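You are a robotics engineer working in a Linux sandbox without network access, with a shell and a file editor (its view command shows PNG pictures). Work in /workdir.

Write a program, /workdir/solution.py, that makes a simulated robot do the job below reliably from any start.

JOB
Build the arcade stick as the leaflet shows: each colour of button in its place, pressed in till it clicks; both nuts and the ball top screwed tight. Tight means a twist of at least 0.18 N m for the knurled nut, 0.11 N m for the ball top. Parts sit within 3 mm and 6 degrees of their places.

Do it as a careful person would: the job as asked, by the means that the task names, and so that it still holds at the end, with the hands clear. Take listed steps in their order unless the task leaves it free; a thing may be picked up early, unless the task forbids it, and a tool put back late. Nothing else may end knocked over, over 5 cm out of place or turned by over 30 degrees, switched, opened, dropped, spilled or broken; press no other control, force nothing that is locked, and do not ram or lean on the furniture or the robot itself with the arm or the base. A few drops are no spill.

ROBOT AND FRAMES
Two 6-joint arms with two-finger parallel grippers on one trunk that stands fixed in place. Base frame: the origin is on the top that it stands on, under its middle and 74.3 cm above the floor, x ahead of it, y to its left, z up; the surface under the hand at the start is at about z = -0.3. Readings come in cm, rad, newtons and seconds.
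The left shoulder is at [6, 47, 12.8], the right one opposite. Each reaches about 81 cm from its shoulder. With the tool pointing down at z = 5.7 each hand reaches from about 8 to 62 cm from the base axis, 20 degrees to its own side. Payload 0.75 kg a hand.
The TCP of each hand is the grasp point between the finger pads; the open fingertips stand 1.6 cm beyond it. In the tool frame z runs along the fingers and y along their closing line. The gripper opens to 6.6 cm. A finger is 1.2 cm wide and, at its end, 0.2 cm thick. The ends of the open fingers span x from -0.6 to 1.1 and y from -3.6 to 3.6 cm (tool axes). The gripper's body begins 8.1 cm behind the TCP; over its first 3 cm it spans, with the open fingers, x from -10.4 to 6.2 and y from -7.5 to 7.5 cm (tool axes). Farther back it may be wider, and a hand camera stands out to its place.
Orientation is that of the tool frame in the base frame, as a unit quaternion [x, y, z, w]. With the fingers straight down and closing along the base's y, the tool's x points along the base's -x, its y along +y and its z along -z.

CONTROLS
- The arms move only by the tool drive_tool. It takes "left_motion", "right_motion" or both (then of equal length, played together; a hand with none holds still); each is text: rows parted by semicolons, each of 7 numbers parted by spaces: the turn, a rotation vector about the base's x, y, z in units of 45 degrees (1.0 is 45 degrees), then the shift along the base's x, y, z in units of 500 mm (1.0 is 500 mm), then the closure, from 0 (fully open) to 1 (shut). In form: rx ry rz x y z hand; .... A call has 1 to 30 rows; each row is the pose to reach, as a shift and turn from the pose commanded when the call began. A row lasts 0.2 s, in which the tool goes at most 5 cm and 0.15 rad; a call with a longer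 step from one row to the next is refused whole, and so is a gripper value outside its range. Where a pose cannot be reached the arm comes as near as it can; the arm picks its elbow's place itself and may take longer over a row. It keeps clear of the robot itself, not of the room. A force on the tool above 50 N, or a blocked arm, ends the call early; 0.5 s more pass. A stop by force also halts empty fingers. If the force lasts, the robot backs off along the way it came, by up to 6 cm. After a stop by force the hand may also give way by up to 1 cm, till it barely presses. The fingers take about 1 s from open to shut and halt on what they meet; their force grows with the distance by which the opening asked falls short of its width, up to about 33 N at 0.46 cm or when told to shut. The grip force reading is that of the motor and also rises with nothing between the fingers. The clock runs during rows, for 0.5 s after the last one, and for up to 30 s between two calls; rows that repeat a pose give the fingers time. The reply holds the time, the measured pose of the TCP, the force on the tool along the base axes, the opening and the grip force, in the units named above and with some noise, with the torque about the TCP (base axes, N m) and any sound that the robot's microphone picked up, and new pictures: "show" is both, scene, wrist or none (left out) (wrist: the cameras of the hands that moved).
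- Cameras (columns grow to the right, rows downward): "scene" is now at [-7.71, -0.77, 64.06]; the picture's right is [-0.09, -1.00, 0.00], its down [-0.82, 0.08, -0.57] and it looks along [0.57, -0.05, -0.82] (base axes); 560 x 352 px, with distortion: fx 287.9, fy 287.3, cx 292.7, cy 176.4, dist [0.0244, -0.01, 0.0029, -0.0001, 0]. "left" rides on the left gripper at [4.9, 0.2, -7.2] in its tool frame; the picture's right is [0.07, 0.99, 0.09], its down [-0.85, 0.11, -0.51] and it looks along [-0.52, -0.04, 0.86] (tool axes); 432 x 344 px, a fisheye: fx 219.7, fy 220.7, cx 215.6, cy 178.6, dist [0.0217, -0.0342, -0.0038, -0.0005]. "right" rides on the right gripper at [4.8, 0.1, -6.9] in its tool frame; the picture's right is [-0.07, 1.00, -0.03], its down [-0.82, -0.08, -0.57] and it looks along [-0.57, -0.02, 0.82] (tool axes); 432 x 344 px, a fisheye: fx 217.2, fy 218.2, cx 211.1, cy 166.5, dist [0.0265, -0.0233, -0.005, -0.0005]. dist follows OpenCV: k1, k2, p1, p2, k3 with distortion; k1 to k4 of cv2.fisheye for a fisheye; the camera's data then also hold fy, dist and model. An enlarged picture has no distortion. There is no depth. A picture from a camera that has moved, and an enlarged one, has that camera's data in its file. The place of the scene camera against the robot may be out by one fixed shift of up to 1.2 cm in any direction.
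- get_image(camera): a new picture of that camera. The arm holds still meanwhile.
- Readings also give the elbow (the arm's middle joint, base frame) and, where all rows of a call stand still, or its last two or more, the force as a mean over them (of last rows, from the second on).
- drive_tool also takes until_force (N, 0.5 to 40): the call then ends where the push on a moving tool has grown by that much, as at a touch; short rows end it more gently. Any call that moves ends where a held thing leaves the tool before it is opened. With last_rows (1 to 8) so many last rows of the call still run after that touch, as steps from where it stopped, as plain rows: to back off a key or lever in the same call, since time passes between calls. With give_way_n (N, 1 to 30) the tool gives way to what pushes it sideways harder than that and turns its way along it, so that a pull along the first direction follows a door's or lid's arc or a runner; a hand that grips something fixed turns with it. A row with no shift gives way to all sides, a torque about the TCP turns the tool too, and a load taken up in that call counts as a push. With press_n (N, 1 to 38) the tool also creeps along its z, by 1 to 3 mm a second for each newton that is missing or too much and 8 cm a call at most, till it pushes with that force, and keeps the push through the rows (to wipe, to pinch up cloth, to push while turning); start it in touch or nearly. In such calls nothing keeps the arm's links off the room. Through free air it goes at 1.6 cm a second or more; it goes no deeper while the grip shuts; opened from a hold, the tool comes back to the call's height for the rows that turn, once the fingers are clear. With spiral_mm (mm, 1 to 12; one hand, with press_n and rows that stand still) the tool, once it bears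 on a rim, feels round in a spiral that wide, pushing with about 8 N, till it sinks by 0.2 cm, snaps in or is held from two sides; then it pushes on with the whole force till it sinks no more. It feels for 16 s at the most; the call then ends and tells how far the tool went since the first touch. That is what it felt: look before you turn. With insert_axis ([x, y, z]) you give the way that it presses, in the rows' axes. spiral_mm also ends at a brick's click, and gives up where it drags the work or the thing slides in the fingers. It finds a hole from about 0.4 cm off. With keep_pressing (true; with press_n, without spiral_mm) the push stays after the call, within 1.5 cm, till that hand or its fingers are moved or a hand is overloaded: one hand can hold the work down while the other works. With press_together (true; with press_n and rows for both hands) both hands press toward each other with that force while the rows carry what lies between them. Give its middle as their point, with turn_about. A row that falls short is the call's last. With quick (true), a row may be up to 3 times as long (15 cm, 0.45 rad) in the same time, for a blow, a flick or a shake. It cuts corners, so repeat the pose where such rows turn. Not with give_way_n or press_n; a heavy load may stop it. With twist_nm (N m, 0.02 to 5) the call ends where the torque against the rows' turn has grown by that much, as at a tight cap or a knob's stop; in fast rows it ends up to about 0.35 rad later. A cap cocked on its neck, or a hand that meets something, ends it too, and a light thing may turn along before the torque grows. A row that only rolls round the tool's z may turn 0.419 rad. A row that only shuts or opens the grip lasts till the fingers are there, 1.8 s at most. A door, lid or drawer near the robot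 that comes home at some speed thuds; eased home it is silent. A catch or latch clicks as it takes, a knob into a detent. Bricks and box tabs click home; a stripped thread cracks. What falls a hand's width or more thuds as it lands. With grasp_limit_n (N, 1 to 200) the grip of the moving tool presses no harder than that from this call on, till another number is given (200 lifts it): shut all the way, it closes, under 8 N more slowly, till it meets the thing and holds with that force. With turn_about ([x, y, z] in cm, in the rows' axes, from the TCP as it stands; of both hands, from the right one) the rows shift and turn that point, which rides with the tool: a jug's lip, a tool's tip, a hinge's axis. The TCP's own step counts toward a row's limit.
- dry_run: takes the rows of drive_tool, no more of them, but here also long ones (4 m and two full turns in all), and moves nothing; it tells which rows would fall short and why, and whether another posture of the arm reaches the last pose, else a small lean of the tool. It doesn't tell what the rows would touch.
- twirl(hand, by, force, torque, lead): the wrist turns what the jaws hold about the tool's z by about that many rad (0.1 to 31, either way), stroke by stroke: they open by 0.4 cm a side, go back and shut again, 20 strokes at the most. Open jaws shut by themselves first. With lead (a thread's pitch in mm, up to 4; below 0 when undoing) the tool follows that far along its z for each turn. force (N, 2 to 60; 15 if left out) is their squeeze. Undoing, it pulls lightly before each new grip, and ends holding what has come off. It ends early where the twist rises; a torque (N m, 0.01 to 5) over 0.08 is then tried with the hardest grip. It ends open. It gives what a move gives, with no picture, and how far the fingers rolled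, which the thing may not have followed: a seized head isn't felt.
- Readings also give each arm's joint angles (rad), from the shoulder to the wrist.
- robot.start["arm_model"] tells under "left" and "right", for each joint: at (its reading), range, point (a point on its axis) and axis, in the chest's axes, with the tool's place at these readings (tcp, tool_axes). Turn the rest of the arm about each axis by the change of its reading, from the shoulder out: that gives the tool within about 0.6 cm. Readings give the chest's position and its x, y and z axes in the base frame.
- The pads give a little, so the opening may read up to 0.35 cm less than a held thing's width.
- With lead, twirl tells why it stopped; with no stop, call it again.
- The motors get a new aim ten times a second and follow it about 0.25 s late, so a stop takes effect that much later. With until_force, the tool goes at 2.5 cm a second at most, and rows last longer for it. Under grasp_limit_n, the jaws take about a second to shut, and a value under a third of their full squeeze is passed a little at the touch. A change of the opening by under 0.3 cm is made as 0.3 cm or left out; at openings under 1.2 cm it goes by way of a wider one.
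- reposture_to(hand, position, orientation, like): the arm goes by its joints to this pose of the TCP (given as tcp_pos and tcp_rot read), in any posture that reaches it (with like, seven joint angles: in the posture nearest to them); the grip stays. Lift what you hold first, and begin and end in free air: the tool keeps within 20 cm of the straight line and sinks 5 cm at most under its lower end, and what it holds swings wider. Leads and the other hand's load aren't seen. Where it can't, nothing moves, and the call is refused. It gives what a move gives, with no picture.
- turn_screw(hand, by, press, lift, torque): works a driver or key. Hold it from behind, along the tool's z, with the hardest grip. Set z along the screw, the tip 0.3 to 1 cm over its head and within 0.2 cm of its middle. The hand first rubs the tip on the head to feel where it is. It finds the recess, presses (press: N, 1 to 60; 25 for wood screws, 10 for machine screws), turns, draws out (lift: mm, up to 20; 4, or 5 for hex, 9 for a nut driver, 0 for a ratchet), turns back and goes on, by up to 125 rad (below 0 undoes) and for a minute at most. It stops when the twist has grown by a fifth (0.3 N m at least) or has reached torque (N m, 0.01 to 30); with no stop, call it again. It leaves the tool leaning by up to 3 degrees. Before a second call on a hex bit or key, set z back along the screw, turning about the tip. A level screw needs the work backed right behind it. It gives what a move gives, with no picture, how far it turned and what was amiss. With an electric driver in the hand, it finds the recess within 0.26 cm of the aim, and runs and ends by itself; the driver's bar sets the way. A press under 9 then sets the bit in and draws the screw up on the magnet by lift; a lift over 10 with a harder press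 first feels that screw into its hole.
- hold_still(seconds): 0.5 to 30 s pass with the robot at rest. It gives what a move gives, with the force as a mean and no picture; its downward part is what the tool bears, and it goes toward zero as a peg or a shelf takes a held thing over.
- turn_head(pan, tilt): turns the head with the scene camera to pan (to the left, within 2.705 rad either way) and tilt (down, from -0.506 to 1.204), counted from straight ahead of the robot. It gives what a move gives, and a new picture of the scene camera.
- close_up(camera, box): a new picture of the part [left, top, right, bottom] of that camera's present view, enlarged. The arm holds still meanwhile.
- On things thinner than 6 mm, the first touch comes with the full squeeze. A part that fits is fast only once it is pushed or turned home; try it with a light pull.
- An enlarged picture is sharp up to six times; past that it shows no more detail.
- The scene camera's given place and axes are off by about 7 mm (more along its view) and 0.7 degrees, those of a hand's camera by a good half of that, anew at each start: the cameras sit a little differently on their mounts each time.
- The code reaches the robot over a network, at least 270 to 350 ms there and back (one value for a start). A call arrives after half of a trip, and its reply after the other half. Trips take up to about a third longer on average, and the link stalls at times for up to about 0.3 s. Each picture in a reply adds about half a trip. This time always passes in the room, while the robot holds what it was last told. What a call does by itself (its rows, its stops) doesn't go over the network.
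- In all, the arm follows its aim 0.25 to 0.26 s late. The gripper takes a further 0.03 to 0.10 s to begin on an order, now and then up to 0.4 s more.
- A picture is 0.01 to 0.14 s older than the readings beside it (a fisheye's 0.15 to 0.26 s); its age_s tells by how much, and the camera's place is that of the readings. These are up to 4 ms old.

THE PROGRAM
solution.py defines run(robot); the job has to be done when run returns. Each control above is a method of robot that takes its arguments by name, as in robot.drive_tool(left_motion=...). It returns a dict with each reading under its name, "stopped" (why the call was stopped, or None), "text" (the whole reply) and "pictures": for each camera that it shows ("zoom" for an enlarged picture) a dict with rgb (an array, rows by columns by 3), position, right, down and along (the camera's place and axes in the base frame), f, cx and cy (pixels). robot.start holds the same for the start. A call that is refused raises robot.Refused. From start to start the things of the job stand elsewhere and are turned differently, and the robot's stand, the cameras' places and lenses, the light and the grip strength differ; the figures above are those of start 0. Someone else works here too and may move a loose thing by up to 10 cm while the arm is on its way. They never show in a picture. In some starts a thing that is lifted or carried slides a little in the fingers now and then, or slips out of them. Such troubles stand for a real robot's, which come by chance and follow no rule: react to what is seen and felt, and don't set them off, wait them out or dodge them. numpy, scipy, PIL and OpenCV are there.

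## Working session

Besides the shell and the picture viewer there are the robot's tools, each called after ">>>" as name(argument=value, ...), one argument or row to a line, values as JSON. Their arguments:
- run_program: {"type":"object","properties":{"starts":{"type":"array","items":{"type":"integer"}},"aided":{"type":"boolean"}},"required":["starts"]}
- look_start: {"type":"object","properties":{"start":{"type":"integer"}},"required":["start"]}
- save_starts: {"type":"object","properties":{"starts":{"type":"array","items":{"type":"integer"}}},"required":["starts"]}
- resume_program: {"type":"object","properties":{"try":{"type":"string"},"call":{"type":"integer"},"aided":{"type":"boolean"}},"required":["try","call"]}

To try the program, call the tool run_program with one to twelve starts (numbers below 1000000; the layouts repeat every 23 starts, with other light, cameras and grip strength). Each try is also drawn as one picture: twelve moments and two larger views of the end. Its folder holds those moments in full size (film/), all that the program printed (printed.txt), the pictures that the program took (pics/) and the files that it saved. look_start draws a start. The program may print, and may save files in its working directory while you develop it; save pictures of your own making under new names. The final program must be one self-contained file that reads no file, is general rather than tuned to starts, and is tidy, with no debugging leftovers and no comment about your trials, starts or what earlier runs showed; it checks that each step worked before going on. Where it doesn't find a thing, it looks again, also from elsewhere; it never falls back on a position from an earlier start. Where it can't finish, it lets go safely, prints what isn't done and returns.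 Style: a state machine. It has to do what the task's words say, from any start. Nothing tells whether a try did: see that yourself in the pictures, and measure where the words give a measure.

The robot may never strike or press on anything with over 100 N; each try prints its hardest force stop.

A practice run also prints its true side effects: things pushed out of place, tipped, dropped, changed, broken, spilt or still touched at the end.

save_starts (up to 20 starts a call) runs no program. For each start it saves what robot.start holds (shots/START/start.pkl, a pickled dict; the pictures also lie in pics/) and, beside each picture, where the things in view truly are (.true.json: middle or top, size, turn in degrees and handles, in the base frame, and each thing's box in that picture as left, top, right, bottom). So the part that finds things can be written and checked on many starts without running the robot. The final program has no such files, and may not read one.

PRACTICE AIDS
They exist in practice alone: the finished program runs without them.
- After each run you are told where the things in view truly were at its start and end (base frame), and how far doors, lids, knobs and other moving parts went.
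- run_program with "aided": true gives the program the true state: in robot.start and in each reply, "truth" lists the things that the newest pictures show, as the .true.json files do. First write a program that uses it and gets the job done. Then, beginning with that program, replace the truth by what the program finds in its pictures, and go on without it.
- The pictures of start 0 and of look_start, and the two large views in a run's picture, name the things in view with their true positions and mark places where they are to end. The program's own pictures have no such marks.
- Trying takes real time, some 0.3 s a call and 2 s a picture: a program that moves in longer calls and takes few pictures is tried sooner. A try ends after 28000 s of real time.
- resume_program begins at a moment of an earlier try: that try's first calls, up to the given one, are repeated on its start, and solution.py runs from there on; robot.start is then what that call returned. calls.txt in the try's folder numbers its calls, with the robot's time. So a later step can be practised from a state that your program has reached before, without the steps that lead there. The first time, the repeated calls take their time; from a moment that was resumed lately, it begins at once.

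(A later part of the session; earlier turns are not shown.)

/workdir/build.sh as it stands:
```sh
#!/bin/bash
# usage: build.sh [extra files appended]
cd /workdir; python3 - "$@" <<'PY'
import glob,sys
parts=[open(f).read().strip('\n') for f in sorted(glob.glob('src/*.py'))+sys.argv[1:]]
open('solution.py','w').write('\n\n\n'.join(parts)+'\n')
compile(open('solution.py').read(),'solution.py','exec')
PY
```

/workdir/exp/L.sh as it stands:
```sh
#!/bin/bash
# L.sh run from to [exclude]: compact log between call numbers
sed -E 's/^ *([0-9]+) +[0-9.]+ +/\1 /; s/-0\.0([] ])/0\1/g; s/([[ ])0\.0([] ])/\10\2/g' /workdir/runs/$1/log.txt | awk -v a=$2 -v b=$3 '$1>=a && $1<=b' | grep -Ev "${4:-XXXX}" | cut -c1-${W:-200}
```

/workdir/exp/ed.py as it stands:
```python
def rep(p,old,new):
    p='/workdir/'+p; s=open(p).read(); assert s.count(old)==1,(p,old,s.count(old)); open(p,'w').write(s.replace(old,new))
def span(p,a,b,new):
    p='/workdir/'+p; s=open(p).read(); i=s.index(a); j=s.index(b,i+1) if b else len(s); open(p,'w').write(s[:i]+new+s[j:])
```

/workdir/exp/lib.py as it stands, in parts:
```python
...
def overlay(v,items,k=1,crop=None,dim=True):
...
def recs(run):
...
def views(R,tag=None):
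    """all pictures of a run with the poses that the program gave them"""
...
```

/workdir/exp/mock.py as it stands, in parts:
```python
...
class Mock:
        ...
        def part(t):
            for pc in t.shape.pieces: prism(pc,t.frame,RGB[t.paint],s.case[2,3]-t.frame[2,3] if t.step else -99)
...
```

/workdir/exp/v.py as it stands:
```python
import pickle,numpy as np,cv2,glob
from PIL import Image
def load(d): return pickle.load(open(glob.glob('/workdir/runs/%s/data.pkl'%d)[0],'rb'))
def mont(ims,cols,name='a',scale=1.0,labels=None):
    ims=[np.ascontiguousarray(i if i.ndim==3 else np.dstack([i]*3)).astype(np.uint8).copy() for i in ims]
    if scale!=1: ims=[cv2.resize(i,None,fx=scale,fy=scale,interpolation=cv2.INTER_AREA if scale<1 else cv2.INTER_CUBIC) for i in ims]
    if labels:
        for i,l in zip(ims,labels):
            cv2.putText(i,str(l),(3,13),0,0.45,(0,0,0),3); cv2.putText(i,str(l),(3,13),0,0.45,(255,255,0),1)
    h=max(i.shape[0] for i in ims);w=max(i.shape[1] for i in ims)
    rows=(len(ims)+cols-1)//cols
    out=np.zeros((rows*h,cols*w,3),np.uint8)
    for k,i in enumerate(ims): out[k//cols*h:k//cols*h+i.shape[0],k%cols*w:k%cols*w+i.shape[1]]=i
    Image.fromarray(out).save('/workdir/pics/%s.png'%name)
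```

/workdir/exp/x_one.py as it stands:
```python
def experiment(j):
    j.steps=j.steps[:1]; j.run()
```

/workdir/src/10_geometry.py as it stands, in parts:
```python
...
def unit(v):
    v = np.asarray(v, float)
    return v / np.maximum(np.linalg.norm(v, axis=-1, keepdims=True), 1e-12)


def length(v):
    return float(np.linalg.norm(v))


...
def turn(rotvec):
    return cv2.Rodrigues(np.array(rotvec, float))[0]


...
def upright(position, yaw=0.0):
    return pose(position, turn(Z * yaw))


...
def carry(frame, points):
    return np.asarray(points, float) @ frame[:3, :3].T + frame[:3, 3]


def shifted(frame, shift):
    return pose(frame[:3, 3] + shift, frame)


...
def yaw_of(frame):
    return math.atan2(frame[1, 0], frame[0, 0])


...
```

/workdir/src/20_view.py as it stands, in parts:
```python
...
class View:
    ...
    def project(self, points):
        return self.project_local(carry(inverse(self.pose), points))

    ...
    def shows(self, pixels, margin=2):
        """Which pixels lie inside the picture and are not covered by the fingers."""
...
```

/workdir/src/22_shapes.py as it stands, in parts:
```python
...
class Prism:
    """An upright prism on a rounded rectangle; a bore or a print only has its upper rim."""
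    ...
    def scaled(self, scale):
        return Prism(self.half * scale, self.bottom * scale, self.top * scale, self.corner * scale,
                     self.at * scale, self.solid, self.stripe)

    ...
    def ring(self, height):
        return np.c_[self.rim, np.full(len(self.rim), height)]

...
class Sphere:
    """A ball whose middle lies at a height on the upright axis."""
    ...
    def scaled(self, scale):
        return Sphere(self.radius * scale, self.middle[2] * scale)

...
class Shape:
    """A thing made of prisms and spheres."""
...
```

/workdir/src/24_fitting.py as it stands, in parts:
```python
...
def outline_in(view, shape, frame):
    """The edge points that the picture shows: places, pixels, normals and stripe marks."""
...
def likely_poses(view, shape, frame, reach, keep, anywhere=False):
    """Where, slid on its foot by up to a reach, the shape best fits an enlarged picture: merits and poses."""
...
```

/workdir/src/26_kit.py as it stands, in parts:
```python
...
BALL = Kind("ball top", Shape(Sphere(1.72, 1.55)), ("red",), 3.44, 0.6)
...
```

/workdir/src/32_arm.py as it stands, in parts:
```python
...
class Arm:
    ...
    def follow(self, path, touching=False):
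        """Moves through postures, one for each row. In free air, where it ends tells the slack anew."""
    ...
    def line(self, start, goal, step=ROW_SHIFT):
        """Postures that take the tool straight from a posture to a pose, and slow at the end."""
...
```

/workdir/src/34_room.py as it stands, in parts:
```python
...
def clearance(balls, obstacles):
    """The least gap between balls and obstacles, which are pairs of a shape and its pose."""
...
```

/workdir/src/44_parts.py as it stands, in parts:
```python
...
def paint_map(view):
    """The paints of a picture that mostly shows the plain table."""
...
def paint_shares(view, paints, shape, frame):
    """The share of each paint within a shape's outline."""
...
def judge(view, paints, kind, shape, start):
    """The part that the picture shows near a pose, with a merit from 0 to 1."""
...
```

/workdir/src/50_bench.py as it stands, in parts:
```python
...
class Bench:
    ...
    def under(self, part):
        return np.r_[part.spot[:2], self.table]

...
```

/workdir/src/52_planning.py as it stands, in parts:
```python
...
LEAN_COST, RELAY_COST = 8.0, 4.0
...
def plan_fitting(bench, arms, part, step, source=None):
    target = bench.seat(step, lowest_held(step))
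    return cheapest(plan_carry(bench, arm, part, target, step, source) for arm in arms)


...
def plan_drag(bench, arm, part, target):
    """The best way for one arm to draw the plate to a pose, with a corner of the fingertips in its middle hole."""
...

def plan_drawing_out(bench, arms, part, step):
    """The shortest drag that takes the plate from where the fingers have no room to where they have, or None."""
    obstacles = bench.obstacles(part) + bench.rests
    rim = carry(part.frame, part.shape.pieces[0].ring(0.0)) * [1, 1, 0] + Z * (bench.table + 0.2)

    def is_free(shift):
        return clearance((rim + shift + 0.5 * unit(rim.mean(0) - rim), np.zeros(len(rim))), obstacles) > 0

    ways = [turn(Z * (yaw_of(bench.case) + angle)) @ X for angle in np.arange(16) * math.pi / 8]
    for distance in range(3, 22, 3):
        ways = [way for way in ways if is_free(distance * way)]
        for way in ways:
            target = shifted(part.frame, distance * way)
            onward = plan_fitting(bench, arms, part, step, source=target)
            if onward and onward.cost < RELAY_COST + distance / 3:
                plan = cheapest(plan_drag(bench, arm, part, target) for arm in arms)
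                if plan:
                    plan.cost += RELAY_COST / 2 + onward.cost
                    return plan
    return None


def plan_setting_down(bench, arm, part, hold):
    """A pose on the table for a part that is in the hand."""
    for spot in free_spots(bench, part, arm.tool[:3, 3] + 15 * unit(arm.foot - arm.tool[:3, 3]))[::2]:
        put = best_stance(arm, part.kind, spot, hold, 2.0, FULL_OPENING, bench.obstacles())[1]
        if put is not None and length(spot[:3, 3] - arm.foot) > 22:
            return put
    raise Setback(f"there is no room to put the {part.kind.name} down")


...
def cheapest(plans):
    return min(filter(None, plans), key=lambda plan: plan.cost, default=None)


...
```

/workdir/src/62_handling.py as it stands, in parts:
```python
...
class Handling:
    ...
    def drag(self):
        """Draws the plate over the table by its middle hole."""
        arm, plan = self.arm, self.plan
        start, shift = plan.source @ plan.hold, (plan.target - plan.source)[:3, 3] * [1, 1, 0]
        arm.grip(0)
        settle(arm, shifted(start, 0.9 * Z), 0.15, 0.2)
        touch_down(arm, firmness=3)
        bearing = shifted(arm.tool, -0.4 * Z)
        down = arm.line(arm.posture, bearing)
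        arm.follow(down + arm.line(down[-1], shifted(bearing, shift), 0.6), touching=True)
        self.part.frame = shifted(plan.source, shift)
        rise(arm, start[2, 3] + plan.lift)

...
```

```bash
cd /workdir; W=130 exp/L.sh 034_start87 0 100 dry_run
```

```text
1 STEP mounting plate left cost 1.8 lean -0.00  r 32 45
3 hover None
3 SETBACK approach the mounting plate is not where it was
7 search 5 shaf-bla 98 (50,46); ball-red 93 (49,28); dust-red 91 (31,29); knur-pla 87 (32,46); knur-pla 84 (20,17)
13 search 6 ball-red 100 (49,28); ball-red 100 (30,29); knur-pla 87 (32,46); shaf-bla 84 (50,46); knur-pla 84 (20,17); moun-pla 80
13 STEP mounting plate left cost 6.0 lean 0.38 DRAG [5.9 1.3] r 40 44
15 hover 0.81 [0 0.2 0 0.1 0.2 0]
17 settle 1 [-0.1 0.9 0.1]
18 sink 8  F 4
19 sink 8  F 4
20 sink 8  F 3
21 sink 8  F 4
22 sink 8  F 6
23 sink 13  F 8
24 sink 17  F 10
26 STEP mounting plate left cost 4.0 lean 0.08  r 44 45
28 hover 0.97 [-8.4 -3.8 -1.3 0.6 -0.4 -1.9]
29 settle 1 [-0.3 -2.0 -0.8]
31 settle 2 [0.6 0.4 0.7]
32 sink 8  F 3
33 sink 8  F 4
34 sink 13  F 9
37 held 0.93 [0.2 3.1 -1.2 -0.2 -0.2 -1.3] open 5.36/5.43
40 held 0.95 [-0.1 0 0.3 0 0 0.1] open 5.36/5.43
40 case 1.00 97 [-0.2 0 0.3 0 -0.1 -0.1]
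40 sight miss [2.2 3.0 0.4] z 6.41 TRUE [-3.1 -3.0] z [10.7, 11.3] tilt 1
41 settle 1 [1.1 0 1.7]
42 settle 1 [-0.5 0.5 -1.7]
43 held 0.92 [-0.1 0 0.1 -0.1 0 0.0] open 5.36/5.43
43 case 0.96 94 [0.1 0.2 0.2 0.1 -0.1 0]
43 sight miss [0.7 -0.5 0.1] z 2.03 TRUE [-2.1 1.0] z [6.6, 7.2] tilt 1
44 trim 3 miss [-0.2 -0.8 -0.3] z 1.88 F 1
45 trim 0 miss [-0.1 -0.2 0] z 1.88 F -4
46 sink 6 miss [-0.1 0.3 0] z 1.60 F 2
47 sink 6 miss [-0.4 0.4 0.1] z 1.39 F 2
48 sink 6 miss [-0.8 -0.3 0.2] z 1.09 F 1
49 sink 6 miss [-0.4 -0.8 0.1] z 0.79 F 1
50 release miss [0.1 -0.1 0.1] z 0.56
54 case 0.90 348 [-0.1 -0.2 0.3 -0.1 -0.1 0]
54 CHECK 0.03 panel z 4.79 TRUE [-1.2 0] z [4.8, 5.3] tilt 0
```

```bash
cd /workdir; grep "STEP mount" runs/030_start55/log.txt | head -2; sed -n 474,477p runs/030_start55/calls.txt; cd exp; python3 mkresume.py 030_start55 $(grep "STEP mount" ../runs/030_start55/log.txt | head -1 | awk '{print $1}'); cd ..; ./build.sh exp/dev.py exp/trace.py exp/x_one.py exp/resume.py
```

```text
 452  870.2 STEP mounting plate left cost 2.4 lean -0.00  r 41 55
 465  896.2 STEP mounting plate left cost 3.9 lean 0.26  r 41 55
474 921.4 s drive_tool
475 923.4 s drive_tool
476 925.6 s drive_tool
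477 927.5 s drive_tool
```

>>> resume_program(
  try="030_start55",
  call=476,
  aided=true,
)

```text
start 55: the program ran to its end; ended at 2054 s after 514 calls; force stops 0; side effects: none; picture: runs/035_start55/film.png
truly, at the start (base frame, cm): arcade stick case middle [32.5, -11.4, 2.7], turned -88.0 degrees; joystick unit middle [20.1, 31.9, 3.4], turned -5.0 degrees; square gate middle [15.7, 9.0, -0.4], turned 123.0 degrees; mounting plate middle [37.1, 20.2, 1.1], turned 55.0 degrees; dust washer middle [32.6, 11.5, 0.7], turned -71.0 degrees; shaft sleeve middle [38.1, 33.8, 0.7], turned 45.0 degrees; knurled nut middle [7.6, 31.2, -0.1], turned -173.0 degrees; knurled nut middle [16.7, -0.5, -0.1], turned 21.0 degrees; ball top middle [13.6, -30.3, 0.8], turned -26.0 degrees; large arcade button middle [48.4, -39.4, 0.7], turned 5.0 degrees; large arcade button middle [15.8, -15.5, 0.7], turned 141.0 degrees; large arcade button middle [30.5, 33.3, 0.7], turned -131.0 degrees; large arcade button middle [19.7, -47.5, 0.7], turned -13.0 degrees; large arcade button middle [29.8, -54.2, 0.7], turned 166.0 degrees; large arcade button middle [19.8, -35.1, 0.7], turned -43.0 degrees; large arcade button middle [37.9, -37.7, 0.7], turned -81.0 degrees
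truly, at the end (base frame, cm): arcade stick case middle [32.5, -11.4, 2.7], turned -88.0 degrees; joystick unit middle [31.3, -1.2, 5.3], turned -88.0 degrees; square gate middle [31.4, -1.2, 4.0], turned 92.0 degrees; mounting plate middle [36.8, 8.6, -0.6], turned 92.0 degrees; dust washer middle [32.7, 13.9, 0.7], turned -70.0 degrees; shaft sleeve middle [38.1, 33.8, 0.7], turned 45.0 degrees; knurled nut middle [7.6, 31.2, -0.1], turned -173.0 degrees; knurled nut middle [16.7, -0.5, -0.1], turned 21.0 degrees; ball top middle [13.6, -30.3, 0.8], turned -26.0 degrees; large arcade button middle [33.2, -9.5, 4.0], turned 46.0 degrees; large arcade button middle [29.9, -19.1, 4.0], turned 117.0 degrees; large arcade button middle [28.4, -9.7, 4.0], turned -145.0 degrees; large arcade button middle [29.8, -14.3, 4.0], turned 43.0 degrees; large arcade button middle [34.8, -18.9, 4.0], turned -111.0 degrees; large arcade button middle [34.1, -23.6, 4.0], turned -42.0 degrees; large arcade button middle [34.6, -14.2, 4.0], turned -27.0 degrees
APPROACH: the mounting plate is not where it was
CHOOSE: no hand can bring the mounting plate to its place
CHOOSE: no hand can bring the mounting plate to its place
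CHOOSE: no hand can bring the mounting plate to its place
CHOOSE: no hand can bring the mounting plate to its place
CHOOSE: no hand can bring the mounting plate to its place
CHOOSE: no hand can bring the mounting plate to its place
CHOOSE: no hand can bring the mounting plate to its place
CHOOSE: no hand can bring the mounting plate to its place
CHOOSE: no hand can bring the mounting plate to its place
CHOOSE: no hand can bring the mounting plate to its place
CHOOSE: no hand can bring the mounting plate to its place
GRASP: something is in the hand's way
APPROACH: the mounting plate is not where it was
GRASP: something is in the hand's way
GRASP: something is in the hand's way
GRASP: something is in the hand's way
GRASP: something is in the hand's way
GRASP: something is in the hand's way
APPROACH: the mounting plate is not where it was
CHOOSE: no hand can bring the mounting plate to its place
Not done: mounting plate
```

```bash
cd /workdir; W=130 exp/L.sh 035_start55 0 300 'dry_run|settle|sink|trim' | head -40
```

```text
1 STEP mounting plate left cost 2.4 lean -0.00  r 41 55
3 hover None
3 SETBACK approach the mounting plate is not where it was
8 search 5 shaf-bla 96 (38,33); dust-red 87 (33,11); ball-red 85 (14,-29); knur-pla 84 (8,30); knur-pla 73 (17,0)
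12 search 6 moun-pla 98 (37,8); ball-red 95 (32,14); ball-red 85 (14,-29); knur-pla 84 (8,30); knur-pla 73 (17,0); shaf-bla 72 (38
12 SETBACK choose no hand can bring the mounting plate to its place
15 search 5 ball-red 95 (32,14); ball-red 85 (14,-29); knur-pla 84 (8,30); knur-pla 73 (17,0); shaf-bla 72 (38,33)
17 search 6 ball-red 96 (32,14); ball-red 85 (14,-29); knur-pla 84 (8,30); knur-pla 73 (17,0); moun-pla 73 (37,8); shaf-bla 72 (38
17 SETBACK choose no hand can bring the mounting plate to its place
20 search 5 ball-red 96 (32,14); ball-red 85 (14,-29); knur-pla 84 (8,30); knur-pla 73 (17,0); shaf-bla 72 (38,33)
22 search 6 dust-red 95 (32,13); ball-red 85 (14,-29); knur-pla 84 (8,30); knur-pla 73 (17,0); shaf-bla 72 (38,33); moun-pla 60 (3
22 SETBACK choose no hand can bring the mounting plate to its place
25 search 6 dust-red 95 (32,13); ball-red 85 (14,-29); knur-pla 84 (8,30); knur-pla 73 (17,0); shaf-bla 72 (38,33); moun-pla 59 (3
25 SETBACK choose no hand can bring the mounting plate to its place
26 search 5 dust-red 95 (32,13); ball-red 85 (14,-29); knur-pla 84 (8,30); knur-pla 73 (17,0); shaf-bla 72 (38,33)
28 search 6 ball-red 90 (32,14); ball-red 85 (14,-29); knur-pla 84 (8,30); knur-pla 73 (17,0); shaf-bla 72 (38,33); moun-pla 47 (3
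28 SETBACK choose no hand can bring the mounting plate to its place
31 search 5 ball-red 90 (32,14); ball-red 85 (14,-29); knur-pla 84 (8,30); knur-pla 73 (17,0); shaf-bla 72 (38,33)
47 search 6 ball-red 100 (13,-30); dust-red 91 (32,13); knur-pla 85 (7,31); knur-pla 75 (17,0); shaf-bla 75 (38,33); moun-pla 51 (
47 SETBACK choose no hand can bring the mounting plate to its place
49 search 5 ball-red 100 (13,-30); dust-red 91 (32,13); knur-pla 85 (7,31); knur-pla 75 (17,0); shaf-bla 75 (38,33)
80 search 5 ball-red 98 (13,-30); dust-red 91 (32,13); knur-pla 85 (7,31); knur-pla 80 (17,0); shaf-bla 73 (38,33)
108 search 6 ball-red 98 (13,-30); dust-red 91 (32,13); knur-pla 85 (7,31); moun-pla 80 (36,8); knur-pla 80 (17,0); shaf-bla 73 (3
108 SETBACK choose no hand can bring the mounting plate to its place
112 search 6 ball-red 98 (13,-30); dust-red 91 (32,13); knur-pla 85 (7,31); knur-pla 80 (17,0); shaf-bla 73 (38,33); moun-pla 68 (
112 SETBACK choose no hand can bring the mounting plate to its place
116 search 6 ball-red 98 (13,-30); dust-red 91 (32,13); knur-pla 85 (7,31); knur-pla 80 (17,0); shaf-bla 73 (38,33); moun-pla 58 (
116 SETBACK choose no hand can bring the mounting plate to its place
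120 search 6 ball-red 98 (13,-30); dust-red 91 (32,13); knur-pla 85 (7,31); knur-pla 80 (17,0); shaf-bla 73 (38,33); moun-pla 49 (
120 SETBACK choose no hand can bring the mounting plate to its place
124 search 5 ball-red 98 (13,-30); dust-red 91 (32,13); knur-pla 85 (7,31); knur-pla 80 (17,0); shaf-bla 73 (38,33)
155 search 5 ball-red 100 (32,13); ball-red 98 (13,-30); knur-pla 89 (7,31); knur-pla 85 (17,0); shaf-bla 74 (38,33)
181 search 5 ball-red 100 (32,13); ball-red 98 (13,-30); knur-pla 89 (7,31); knur-pla 85 (17,0); shaf-bla 74 (38,33)
288 search 8 ball-red 98 (13,-30); dust-red 87 (32,13); knur-pla 85 (17,0); knur-pla 82 (7,31); shaf-bla 65 (38,33); joys-pla 60 (
288 SETBACK choose no hand can bring the mounting plate to its place
296 search 8 ball-red 98 (13,-30); dust-red 87 (32,13); knur-pla 85 (17,0); knur-pla 82 (7,31); shaf-bla 65 (38,33); joys-pla 60 (
```

```bash
cd /workdir/exp; cat > _t.py <<'EOF'
from lib import *
R=recs('035_start55'); ims=[]
for v in views([q for q in R if q['n'] in(10,12) or q['kind']=='cal']): ims.append(cv2.resize(overlay(v,[],dim=False),(380,380)))
R=recs('030_start55')
for v in views([q for q in R if q['n'] in(454,467) or q['kind']=='cal']): ims.append(cv2.resize(overlay(v,[],dim=False),(380,380)))
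for q in R:
    if q['kind']=='call' and q['n'] in(454,467,473,481): print(q['n'],[(t['centre'],t['yaw'],t['tilt']) for t in q['truth'] if 'plate' in t['name'] or 'washer' in t['name']])
mont(ims,4,'a')
EOF
python3 _t.py; cd ..;  W=130 exp/L.sh 030_start55 452 474 'dry_run|search'
```

```text
454 [([37.1, 20.2, 1.1], 55.0, 0), ([32.6, 11.5, 0.7], -71.0, 0)]
467 [([36.9, 20.6, 1.1], 53.0, 0), ([32.7, 11.5, 0.7], -71.0, 0)]
473 [([36.9, 20.5, 3.8], 53.0, 0), ([32.7, 11.5, 0.7], -71.0, 0)]
481 [([36.8, 8.6, -0.6], 92.0, 0), ([32.7, 13.9, 0.7], -70.0, 0)]
452 case 0.76 327 [-0.1 0 0.1 0.3 0 0]
452 CHECK 0.08 panel z 4.44 TRUE [0.2 0.5] z [3.6, 4.4] tilt 0
452 STEP mounting plate left cost 2.4 lean -0.00  r 41 55
454 hover 0.99 [-4.4 -1.1 -2.2 0.3 0.4 0]
455 settle 1 [-0.6 -0.2 -0.1]
456 settle 1 [-0.4 -0.3 0.1]
458 >> drive_tool ['stopped in row 6 (left hand): the held thing left the tool; the commanded pose is now the measured one']
458 SETBACK grasp a move was stopped: stopped in row 6 (left hand): the held thing left the tool; the commanded pose is now the me
465 STEP mounting plate left cost 3.9 lean 0.26  r 41 55
467 hover 0.98 [-4.4 0.2 -1.6 0.3 0.5 -0.2]
469 settle 2 [-0.9 0 -0.8]
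470 settle 1 [0.9 -0.4 0.3]
473 held 0.85 [-0.3 0.2 0.1 -0.3 -0.2 0.1] open 5.84/5.91
474 >> drive_tool ['stopped in row 13 (left hand): the held thing left the tool; the commanded pose is now the measured one']
474 SETBACK insert a move was stopped: stopped in row 13 (left hand): the held thing left the tool; the commanded pose is now the 
```

View /workdir/pics/a.png

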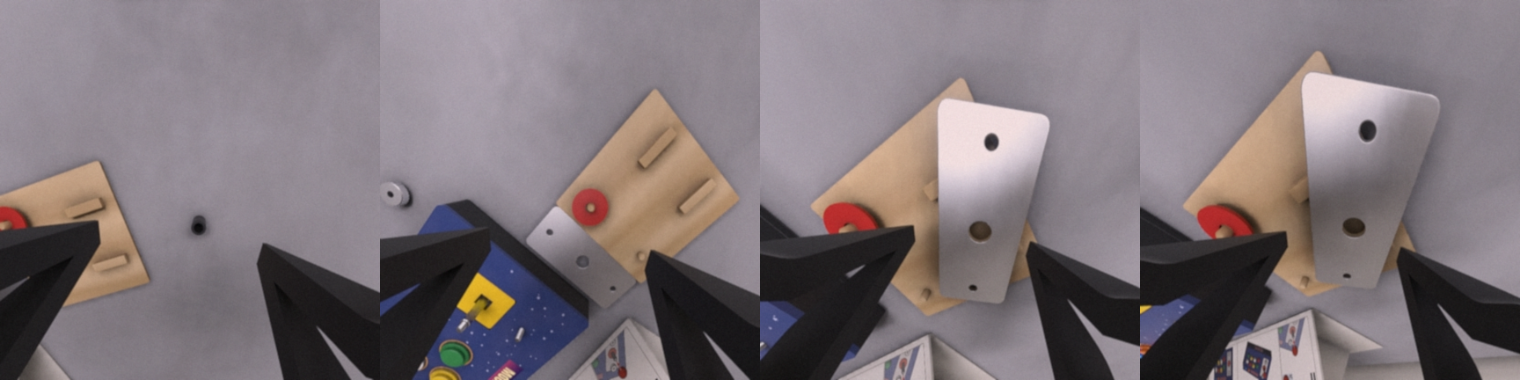

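```bash
cd /workdir; sed -n 40,109p src/44_parts.py; sed -n 1,7p exp/lib.py; grep -n "^def " exp/lib.py
```

```text
        paints[(hue > low) & (hue <= high) & (saturation > least) & (saturation * value > 0.13)] = PAINTS.index(name)
    return paints


def paint_map(view):
    """The paints of a picture that mostly shows the plain table."""
    smooth = cv2.GaussianBlur(view.rgb, (0, 0), 0.8)
    pixels = smooth[view.clear > 0] if view.clear.mean() > 0.05 else smooth.reshape(-1, 3)
    brightness = pixels.max(1)
    plain = (pixels.min(1) > 0.65 * brightness) & (brightness > 0.5 * np.percentile(brightness, 90))
    return paints_of(smooth, np.median(pixels[plain] if plain.any() else pixels, axis=0) + 1)


def paint_shares(view, paints, shape, frame):
    """The share of each paint within a shape's outline."""
    inside = np.zeros_like(paints)
    for piece in shape.solids:
        cv2.fillConvexPoly(inside, cv2.convexHull(np.rint(view.project(carry(frame, piece.hull()))).astype(np.int32)), 1)
    inside = cv2.erode(inside, np.ones((3, 3), np.uint8)) & view.clear
    counts = np.bincount(paints[inside > 0], minlength=len(PAINTS))
    return dict(zip(PAINTS, counts / max(counts.sum(), 1)))


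def lying_doubt(kind, aside, height):
    """The doubt about the pose of a part that stands on its foot."""
    return (aside, aside, height, 0.008, 0.008, 0.2 if kind.period else 1e-4)


def judge(view, paints, kind, shape, start):
    """The part that the picture shows near a pose, with a merit from 0 to 1."""
    fit = refine(view, shape, start, lying_doubt(kind, 1.0, 0.3), reaches=(6, 4, 3, 2, 2))
    shares = paint_shares(view, paints, shape, fit.frame)
    paint = max(kind.paints, key=shares.get)
    shown = view.shows(outline_in(view, shape, fit.frame)[1]).mean()
    support = min(fit.support, fit.least_support / 0.85)
    return Part(kind, paint, shape, fit.frame, support * min(1, shares[paint] / 0.7) ** 2 * min(1, shown / 0.6))


def find_parts(view, shapes, table, scale, spots, reach):
    """All that looks like a part within reach of these spots on the table."""
    paints, found = paint_map(view), []
    for spot in spots:
        pixel = view.project(spot + Z)
        half = (reach + 1.5) * view.pixels_per_cm(spot)
        (left, top), (right, bottom) = np.maximum([pixel - half, pixel + half], 0).astype(int)
        window = np.s_[top:bottom, left:right]
        clear = view.clear[window] > 0
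        if (view.edge_maps(1)[:EDGE_LAYERS, top:bottom, left:right].max(0)[clear] > 0.5).sum() < 12:
            continue
        present = np.bincount(paints[window][clear], minlength=len(PAINTS)) > view.pixels_per_cm(spot) ** 2
        for kind, shape in shapes.items():
            if not any(present[PAINTS.index(paint)] for paint in kind.paints):
                continue
            yaws = np.arange(0, kind.period, 0.65 / shape.radius) if kind.period else [0.0]
            starts = []
            for level, yaw in itertools.product(LEVELS.get(kind, (0.0,)), yaws):
                frame = upright([spot[0], spot[1], table + level * scale], yaw)
                starts += likely_poses(view, shape, frame, reach, 3, anywhere=True)
            starts.sort(key=lambda start: -start[0])
            found += [judge(view, paints, kind, shape, start) for merit, start in starts[:3] if merit > 0.2]
    return [part for part in found if part.merit > 0.35]


def distinct(parts):
    """Of the parts that would take up the same room, the likeliest."""
    kept = []
    for part in sorted(parts, key=lambda part: -part.merit):
        if all(length((part.spot - other.spot)[:2]) > 0.8 * (part.shape.core + other.shape.core) for other in kept):
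            kept.append(part)
    return kept
import glob,sys
PIXEL_ORIGIN=0.0
for f in sorted(glob.glob('/workdir/src/*.py')):
    exec(compile(open(f).read(),f,'exec'),globals())
from v import *
np.set_printoptions(precision=2, suppress=True, linewidth=170)
def tool_of(st,h): return pose(st[h+'_tcp_pos'],Rotation.from_quat(st[h+'_tcp_rot']).as_matrix())
7:def tool_of(st,h): return pose(st[h+'_tcp_pos'],Rotation.from_quat(st[h+'_tcp_rot']).as_matrix())
8:def overlay(v,items,k=1,crop=None,dim=True):
19:def geofit(make,x0,obs,sig,reaches=(5,4,3,2,2)):
40:def recs(run):
51:def view_of(r,cam='zoom'):
53:def views(R,tag=None):
69:def scene_pics(d): return [np.array(Image.open(f).convert('RGB')) for f in sorted(glob.glob(d+'/pics/*_scene.png'))]
```

```bash
cd /workdir/exp; cat > g76.py <<'EOF'
"""red share in the core of true balls and of washers taken for balls"""
from lib import *
out={'ball':[],'wash':[]}
for run in ['035_start55']+['033_start%d'%n for n in(87,72,80,93,97,98,99,102,104,106,107,111)]:
    R=recs(run); sc=[r['scale'] for r in R if r['kind']=='cal'][0]; sh=BALL.shape.scaled(sc); k=0
    C={q['n']:q for q in R if q['kind']=='call' and q['truth'] and q['tag'] in('search','grasp','survey','approach')}
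    ns=[n for n,q in C.items() if any(t['name'] in('ball top','dust washer') for t in q['truth'])][::3][:25]
    for v in views([q for q in R if q['n'] in ns or q['kind']=='cal']):
        P=None
        for t in C[v.n]['truth']:
            if t['name'] in('ball top','dust washer') and t['centre'][2]<3 and v.shows(v.project(np.array([t['centre']])))[0]:
                P=paint_map(v) if P is None else P
                st=likely_poses(v,sh,upright(np.array(t['centre'])-1.55*Z),1.5,1,anywhere=True)
                if not st: continue
                p=judge(v,P,BALL,sh,st[0][1])
                if p.merit>0.6: out[t['name'][-6:-2] if 'wash' in t['name'] else 'ball'].append(paint_shares(v,P,Shape(Sphere(0.5,1.55)).scaled(sc),p.frame)['red'])
for k,x in out.items(): print(k,len(x),np.percentile(x,[0,2,5,10,25,50,75,90,100]))
EOF
python3 g76.py
```

```text
ball 32 [0.76 0.76 0.76 0.77 0.84 0.9  0.97 1.   1.  ]
wash 4 [0.19 0.2  0.21 0.22 0.27 0.33 0.38 0.4  0.41]
```

```bash
cd /workdir/exp; sed -n 85,98p ../src/22_shapes.py; cat > _e.py <<'EOF'
from ed import *
rep('src/44_parts.py','''    shown = view.shows(outline_in(view, shape, fit.frame)[1]).mean()
''','''    if kind is BALL:
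        # But for its middle, the washer looks like the ball from above.
        middle = Shape(Sphere(0.3 * shape.radius, shape.height - shape.radius))
        shares[paint] = min(shares[paint], paint_shares(view, paints, middle, fit.frame)[paint])
    shown = view.shows(outline_in(view, shape, fit.frame)[1]).mean()
''')
span('src/52_planning.py','''    obstacles = bench.obstacles(part) + bench.rests
    rim''','''        for way in ways:
            target''','''    rim = carry(upright(bench.under(part), yaw_of(part.frame)), 0.9 * part.shape.pieces[0].ring(0.2))

    def meets(thing, shift):
        return clearance((rim + shift, np.zeros(len(rim))), [thing]) < 0

    # What seems to be where the plate lies has been pushed aside by its fall.
    obstacles = [thing for thing in bench.obstacles(part) if not meets(thing, 0.0)]
    ways = [turn(Z * (yaw_of(bench.case) + angle)) @ X for angle in np.arange(4) * math.pi / 2]
    for distance in range(3, 25, 3):
        ways = [way for way in ways if not any(meets(thing, distance * way) for thing in obstacles)]
''')
EOF
python3 _e.py; python3 g75.py 033_start{87,72,80,107,111}; cd ..;  ./build.sh exp/dev.py exp/trace.py exp/x_one.py exp/resume.py
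```

```text
    solid, stripe = True, False

    def __init__(self, radius, height):
        self.radius, self.middle = radius, Z * height
        self.half, self.top = np.array([radius, radius]), height + radius

    def scaled(self, scale):
        return Sphere(self.radius * scale, self.middle[2] * scale)

    def hull(self):
        heights, angles = np.linspace(-1, 1, 120), np.arange(120) * 2.39996
        spread = np.sqrt(1 - heights**2)
        return self.middle + self.radius * np.c_[spread * np.cos(angles), spread * np.sin(angles), heights]

033_start87 1 drag3:6/1s drag3:6/1s relay22/1s drag9:6/1s NONE/1s drag9:5/1s
033_start72 1 drag15:4/1s drag6:7/1s drag12:4/1s drag9:8/1s drag12:4/1s
033_start80 1 drag12:4/1s drag9:9/1s
033_start107 1 drag6:7/1s drag6:8/1s drag9:5/2s drag12:9/2s drag9:6/2s drag12:9/2s
033_start111 1 drag15:4/1s drag12:4/1s
```

```bash
cd /workdir/exp; cat > _e.py <<'EOF'
from ed import *
span('src/52_planning.py','''    rim = carry(upright(bench.under(part)''','''        for way in ways:
            target''','''    lying = upright(bench.under(part), yaw_of(part.frame))

    def meets(things, shift, share):
        rim = carry(lying, share * part.shape.pieces[0].ring(0.2)) + shift
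        return clearance((rim, np.zeros(len(rim))), things) < 0

    # The rest is light: the plate's fall may have pushed it aside, and the drag may brush it.
    while meets(bench.rests, 0.0, 1.0):
        bench.rests = [(shape, shifted(frame, 0.3 * unit((frame - lying)[:3, 3]))) for shape, frame in bench.rests]
    others = [thing for thing in bench.obstacles(part) if all(thing is not rest for rest in bench.rests)]
    ways = [turn(Z * (yaw_of(bench.case) + angle)) @ X for angle in np.arange(16) * math.pi / 8]
    for distance in range(3, 25, 3):
        ways = [way for way in ways
                if not (meets(others, distance * way, 0.9) or meets(bench.rests, distance * way, 0.6))]
''')
EOF
python3 _e.py; python3 g75.py 033_start{87,72,80,107,111}; cd ..;  ./build.sh exp/dev.py exp/trace.py exp/x_one.py exp/resume.py
```

```text
033_start87 1 drag3:6/1s drag3:6/1s drag3:6/2s drag3:5/1s drag6:7/1s drag6:7/1s
033_start72 1 drag15:4/2s drag6:7/1s drag6:7/1s drag6:6/2s drag12:4/2s
033_start80 1 drag6:6/1s drag9:9/2s
033_start107 1 drag6:7/2s drag6:8/2s drag9:5/2s drag12:9/3s drag9:6/2s drag12:9/2s
033_start111 1 drag15:4/1s drag12:4/1s
```

>>> resume_program(
  try="030_start55",
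  call=476,
  aided=true,
)

```text
start 55: the program ran to its end; ended at 1180 s after 114 calls; force stops 0; side effects: none; picture: runs/036_start55/film.png
truly, at the start (base frame, cm): arcade stick case middle [32.5, -11.4, 2.7], turned -88.0 degrees; joystick unit middle [20.1, 31.9, 3.4], turned -5.0 degrees; square gate middle [15.7, 9.0, -0.4], turned 123.0 degrees; mounting plate middle [37.1, 20.2, 1.1], turned 55.0 degrees; dust washer middle [32.6, 11.5, 0.7], turned -71.0 degrees; shaft sleeve middle [38.1, 33.8, 0.7], turned 45.0 degrees; knurled nut middle [7.6, 31.2, -0.1], turned -173.0 degrees; knurled nut middle [16.7, -0.5, -0.1], turned 21.0 degrees; ball top middle [13.6, -30.3, 0.8], turned -26.0 degrees; large arcade button middle [48.4, -39.4, 0.7], turned 5.0 degrees; large arcade button middle [15.8, -15.5, 0.7], turned 141.0 degrees; large arcade button middle [30.5, 33.3, 0.7], turned -131.0 degrees; large arcade button middle [19.7, -47.5, 0.7], turned -13.0 degrees; large arcade button middle [29.8, -54.2, 0.7], turned 166.0 degrees; large arcade button middle [19.8, -35.1, 0.7], turned -43.0 degrees; large arcade button middle [37.9, -37.7, 0.7], turned -81.0 degrees
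truly, at the end (base frame, cm): arcade stick case middle [32.6, -11.6, 2.7], turned -88.0 degrees; joystick unit middle [31.4, -1.4, 5.3], turned -88.0 degrees; square gate middle [31.4, -1.4, 4.0], turned 92.0 degrees; mounting plate middle [31.3, -1.5, 4.7], turned 92.0 degrees; dust washer middle [32.5, 17.0, 0.7], turned -80.0 degrees; shaft sleeve middle [38.1, 33.8, 0.7], turned 45.0 degrees; knurled nut middle [7.6, 31.2, -0.1], turned -173.0 degrees; knurled nut middle [16.7, -0.5, -0.1], turned 21.0 degrees; ball top middle [13.6, -30.3, 0.8], turned -26.0 degrees; large arcade button middle [33.3, -9.8, 4.0], turned 46.0 degrees; large arcade button middle [30.1, -19.3, 4.0], turned 117.0 degrees; large arcade button middle [28.5, -9.9, 4.0], turned -145.0 degrees; large arcade button middle [29.9, -14.6, 4.0], turned 44.0 degrees; large arcade button middle [34.9, -19.1, 4.0], turned -111.0 degrees; large arcade button middle [34.2, -23.9, 4.0], turned -41.0 degrees; large arcade button middle [34.7, -14.4, 4.0], turned -27.0 degrees
APPROACH: the mounting plate is not where it was
APPROACH: the mounting plate is not where it was
GRASP: something is in the hand's way
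APPROACH: the mounting plate is not where it was
The arcade stick is built.
```

```bash
cd /workdir; W=130 exp/L.sh 036_start55 0 300 'dry_run|settle|sink|trim' | head -24
```

```text
1 STEP mounting plate left cost 2.4 lean -0.00  r 41 55
3 hover None
3 SETBACK approach the mounting plate is not where it was
9 search 5 shaf-bla 96 (38,33); dust-red 87 (33,11); ball-red 85 (14,-29); knur-pla 84 (8,30); knur-pla 73 (17,0)
13 search 6 moun-pla 99 (37,8); dust-red 91 (32,13); ball-red 85 (14,-29); knur-pla 84 (8,30); knur-pla 73 (17,0); shaf-bla 72 (38
13 STEP mounting plate left cost 10.3 lean 0.38 DRAG [-15.0 -0.4] r 49 42
15 hover 0.78 [-0.3 -0.1 -0.2 -0.3 0 0.2]
26 STEP mounting plate left cost 5.2 lean 0.38 DRAG [1.1 2.8] r 42 40
28 hover 0.72 [-5.7 -10.8 -0.6 -0.2 0.2 -0.1]
28 SETBACK approach the mounting plate is not where it was
30 STEP mounting plate left cost 6.9 lean 0.38 DRAG [1.1 2.8] r 43 41
32 hover 0.74 [-0.2 -0.1 -0.3 0.2 -0.3 -0.1]
43 STEP mounting plate left cost 5.0 lean -0.00  r 41 55
45 hover 0.96 [4.7 -2.2 -0.6 -0.2 0.2 -8.9]
49 SETBACK grasp something is in the hand's way
51 STEP mounting plate left cost 5.2 lean 0.38 DRAG [2.7 1.2] r 41 41
53 hover 0.80 [0.2 0.9 -0.7 0 0.0 0.2]
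65 STEP mounting plate left cost 3.1 lean -0.00  r 41 55
67 hover 0.98 [12.7 -2.5 -0.7 0 0.0 -0.3]
67 SETBACK approach the mounting plate is not where it was
69 STEP mounting plate left cost 5.1 lean 0.38 DRAG [-0.1 3.0] r 42 40
71 hover 0.77 [0.1 1.1 -0.7 0.1 0 0.1]
83 STEP mounting plate left cost 3.1 lean -0.00  r 40 55
85 hover 1.00 [3.2 0.3 -0.7 -0.4 0.3 171.2]
```

```bash
cd /workdir; W=130 exp/L.sh 036_start55 45 50; cd exp; cat > _t.py <<'EOF'
from lib import *
R=recs('036_start55'); ims=[]
for v in views([q for q in R if q['n'] in(28,45,67,85) or q['kind']=='cal']): ims.append(cv2.resize(overlay(v,[],dim=False),(330,330)))
for q in R:
    if q['kind']=='call' and q['n'] in(15,28,45,53,67,85): print(q['n'],[(t['centre'][:2],t['yaw']) for t in q['truth'] if 'plate' in t['name'] or 'washer' in t['name']])
    if q['kind']=='call' and q['n'] in(46,47,48,49): print(q['n'],q['st']['left_ft_force'],q['st']['left_tcp_pos'])
mont(ims,4,'a')
EOF
python3 _t.py
```

```text
45 hover 0.96 [4.7 -2.2 -0.6 -0.2 0.2 -8.9]
47 settle 2 [0.6 1.4 1.5]
49 SETBACK grasp something is in the hand's way
15 [([36.8, 8.6], 92.0), ([32.7, 13.9], -70.0)]
28 [([22.9, 7.7], 92.0), ([32.7, 13.9], -70.0)]
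45 [([23.8, 10.0], 83.0), ([32.6, 14.7], -73.0)]
46 [-4.3, 11.8, 7.0] [23.8, 10.36, 1.95]
47 [-7.1, 20.9, 8.6] [23.88, 10.32, 1.97]
48 [-5.2, 12.6, 23.5] [23.92, 9.97, 1.84]
49 [-4.2, 13.9, 21.4] [23.92, 9.97, 1.84]
53 [([23.8, 10.0], 83.0), ([32.6, 14.7], -73.0)]
67 [([26.1, 10.0], 83.0), ([32.6, 14.9], -73.0)]
85 [([25.9, 12.7], 75.0), ([32.5, 16.8], -80.0)]
```

View /workdir/pics/a.png

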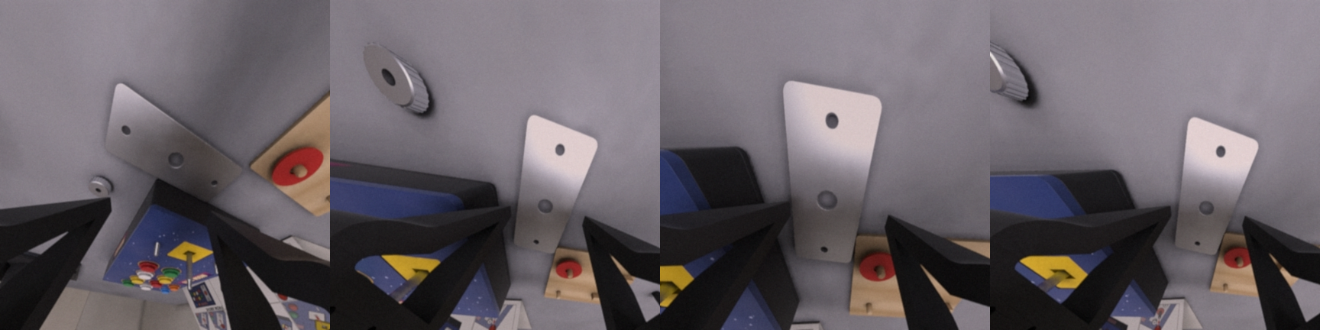

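```bash
cd /workdir/exp; cat > _e.py <<'EOF'
from ed import *
span('src/52_planning.py','def plan_drawing_out(','def plan_setting_down(','''def plan_drawing_out(bench, arms, part, step):
    """The best drag that takes the plate from where the fingers have no room to where they have, or None."""
    lying = upright(bench.under(part), yaw_of(part.frame))

    def meets(things, shift, depth):
        rim = carry(lying, Prism(part.shape.pieces[0].half - depth, 0, 0, corner=0.5).ring(0.2)) + shift
        return clearance((rim, np.zeros(len(rim))), things) < 0

    # The rest is light: the plate's fall may have pushed it aside, and the drag may brush it.
    while meets(bench.rests, 0.0, 0.0):
        bench.rests = [(shape, shifted(frame, 0.3 * unit((frame - lying)[:3, 3]))) for shape, frame in bench.rests]
    others = [thing for thing in bench.obstacles(part) if all(thing is not rest for rest in bench.rests)]
    options = []
    for angle in yaw_of(bench.case) + np.arange(16) * math.pi / 8:
        for shift in np.outer(np.arange(3, 25, 3), turn(Z * angle) @ X):
            if meets(others, shift, 0.3) or meets(bench.rests, shift, 1.2):
                break
            onward = plan_fitting(bench, arms, part, step, source=shifted(part.frame, shift))
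            if onward:
                options.append((onward.cost + 0.1 * length(shift), shifted(part.frame, shift)))
    for cost, target in sorted(options, key=lambda option: option[0]):
        plan = cheapest(plan_drag(bench, arm, part, target) for arm in arms)
        if plan:
            plan.cost += cost + RELAY_COST / 2
            return plan
    return None


''')
rep('src/62_handling.py','''        bearing = shifted(arm.tool, -0.4 * Z)
        down = arm.line(arm.posture, bearing)
        arm.follow(down + arm.line(down[-1], shifted(bearing, shift), 0.6), touching=True)
''','''        pressing, play = shifted(arm.tool, -0.4 * Z), 0.8 * unit(shift)
        down = arm.line(arm.posture, pressing)
        arm.follow(down + arm.line(down[-1], shifted(pressing, shift + play), 0.6), touching=True)
''')
EOF
python3 _e.py; python3 g75.py 033_start{87,72,80,107,111}; cd ..;  ./build.sh exp/dev.py exp/trace.py exp/x_one.py exp/resume.py
```

```text
033_start87 1 drag9:5/2s drag6:5/2s drag6:5/2s drag6:5/3s drag9:5/2s drag9:5/2s
033_start72 1 drag15:6/2s drag15:6/2s drag12:6/2s drag15:6/2s drag12:6/3s
033_start80 1 drag12:6/2s drag15:6/2s
033_start107 1 drag9:6/3s drag9:6/3s drag9:6/3s drag12:6/4s drag12:6/4s drag15:6/4s
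033_start111 1 drag15:6/2s drag12:5/2s
```

>>> resume_program(
  try="030_start55",
  call=476,
  aided=true,
)

```text
start 55: the program ran to its end; ended at 1061 s after 57 calls; force stops 0; side effects: none; picture: runs/037_start55/film.png
truly, at the start (base frame, cm): arcade stick case middle [32.5, -11.4, 2.7], turned -88.0 degrees; joystick unit middle [20.1, 31.9, 3.4], turned -5.0 degrees; square gate middle [15.7, 9.0, -0.4], turned 123.0 degrees; mounting plate middle [37.1, 20.2, 1.1], turned 55.0 degrees; dust washer middle [32.6, 11.5, 0.7], turned -71.0 degrees; shaft sleeve middle [38.1, 33.8, 0.7], turned 45.0 degrees; knurled nut middle [7.6, 31.2, -0.1], turned -173.0 degrees; knurled nut middle [16.7, -0.5, -0.1], turned 21.0 degrees; ball top middle [13.6, -30.3, 0.8], turned -26.0 degrees; large arcade button middle [48.4, -39.4, 0.7], turned 5.0 degrees; large arcade button middle [15.8, -15.5, 0.7], turned 141.0 degrees; large arcade button middle [30.5, 33.3, 0.7], turned -131.0 degrees; large arcade button middle [19.7, -47.5, 0.7], turned -13.0 degrees; large arcade button middle [29.8, -54.2, 0.7], turned 166.0 degrees; large arcade button middle [19.8, -35.1, 0.7], turned -43.0 degrees; large arcade button middle [37.9, -37.7, 0.7], turned -81.0 degrees
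truly, at the end (base frame, cm): arcade stick case middle [32.5, -11.4, 2.7], turned -88.0 degrees; joystick unit middle [31.3, -1.2, 5.3], turned -88.0 degrees; square gate middle [31.4, -1.2, 4.0], turned 92.0 degrees; mounting plate middle [31.3, -1.2, 4.7], turned 92.0 degrees; dust washer middle [32.7, 13.9, 0.7], turned -70.0 degrees; shaft sleeve middle [38.1, 33.8, 0.7], turned 45.0 degrees; knurled nut middle [7.6, 31.2, -0.1], turned -173.0 degrees; knurled nut middle [16.7, -0.5, -0.1], turned 21.0 degrees; ball top middle [13.6, -30.3, 0.8], turned -26.0 degrees; large arcade button middle [33.2, -9.5, 4.0], turned 46.0 degrees; large arcade button middle [30.0, -19.1, 4.0], turned 117.0 degrees; large arcade button middle [28.4, -9.7, 4.0], turned -145.0 degrees; large arcade button middle [29.8, -14.4, 4.0], turned 43.0 degrees; large arcade button middle [34.8, -18.9, 4.0], turned -111.0 degrees; large arcade button middle [34.1, -23.6, 4.0], turned -42.0 degrees; large arcade button middle [34.6, -14.2, 4.0], turned -27.0 degrees
APPROACH: the mounting plate is not where it was
The arcade stick is built.
```

```bash
cd /workdir; W=110 exp/L.sh 037_start55 13 300 'dry_run|settle|sink|trim|search' | head -8; ./build.sh exp/dev.py exp/trace.py; (timeout 560 python3 exp/mock.py 12 | tail -5) & (timeout 560 python3 exp/mock.py 19 | tail -5); wait; grep -h "shaft \[\|amends\|CRASH" /tmp/mock/12/log.txt /tmp/mock/19/log.txt
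```

```text
13 STEP mounting plate left cost 7.2 lean 0.38 DRAG [-18.0 -0.5] r 49 41
15 hover 0.77 [0.1 0 0.5 -0.2 0 0]
26 STEP mounting plate right cost 3.1 lean -0.00  r 57 53
30 hover 0.92 [7.9 6.3 -2.4 0.2 0.5 5.8]
39 held 0.93 [-0.1 1.3 -2.5 -0.2 -0.2 -0.2] open 5.85/5.91
41 held 0.94 [0.1 -0.3 -1.8 -1.0 -0.1 0.2] open 5.84/5.91
41 case 0.98 117 [-1.0 0.5 0.3 0.2 -0.2 -0.1]
41 sight miss [0.4 1.6 -0.4] z 6.07 TRUE [-1.0 -1.6] z [10.5, 11.4] tilt 2
The arcade stick is built.
MOCK 12 calls 842 time 1802 seated 18 clicked 10
The arcade stick is built.
MOCK 19 calls 871 time 1886 seated 18 clicked 10
 431  830.7   amends [-0.0 0.0 0.2]
 554 1126.0   amends [-0.1 0.1 0.4]
 722 1511.7   shaft [-0.1 0.1]
 724 1514.4   shaft [0.0 0.0]
 732 1530.2   amends [0.0 -0.0 -0.1]
 462  930.3   amends [-0.0 0.0 0.1]
 585 1225.0   amends [-0.2 0.1 1.4]
 750 1598.4   shaft [0.0 -0.1]
 752 1601.3   shaft [0.0 -0.0]
 759 1615.2   amends [-0.1 0.0 0.1]
```

```bash
cd /workdir; grep -B6 -A10 "did not close" runs/033_start72/log.txt | cut -c1-150 | grep -v search
```

```text
 449  867.7   case 0.83 358 [0.1 0.0 -0.2 0.0 0.0 -0.0]
 449  867.7   CHECK -0.08 panel z 5.09 TRUE [-1.7 0.4] z [1.5, 9.9] tilt 0
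 449  867.7 STEP square gate left cost 0.1 lean -0.00  r 47 45
 451  874.6   hover 0.97 [0.5 1.9 -0.7 0.2 -0.3 0.0]
 452  877.2     settle 1 [1.7 -0.1 0.6]
 456  884.2     settle 4 [0.4 -2.0 2.3]
 457  886.4 SETBACK grasp the fingers did not close on the square gate
 459  890.4 STEP square gate left cost 0.3 lean -0.00  r 47 45
 461  896.7   hover 0.81 [-8.0 0.1 -1.3 -0.3 0.4 0.9]
 462  899.3     settle 1 [1.2 0.3 -0.2]
 464  902.7     settle 2 [-0.8 -0.1 -0.0]
 467  906.5   held 0.93 [1.0 -0.1 -0.9 -0.4 -0.6 0.0] open 4.97/5.05
 469  912.7   held 0.86 [-0.0 -0.1 0.1 0.0 -0.1 0.0] open 4.97/5.05
 469  912.7   case 0.87 237 [-0.4 -0.5 0.2 0.1 -0.0 0.0]
 469  912.7   sight miss [-0.4 -1.9 -0.1] z 6.18 TRUE [-0.6 2.4] z [11.1, 12.0] tilt 1
 470  915.2     settle 1 [-0.6 -1.0 -0.2]
 471  917.9     settle 1 [0.9 0.1 0.7]
```

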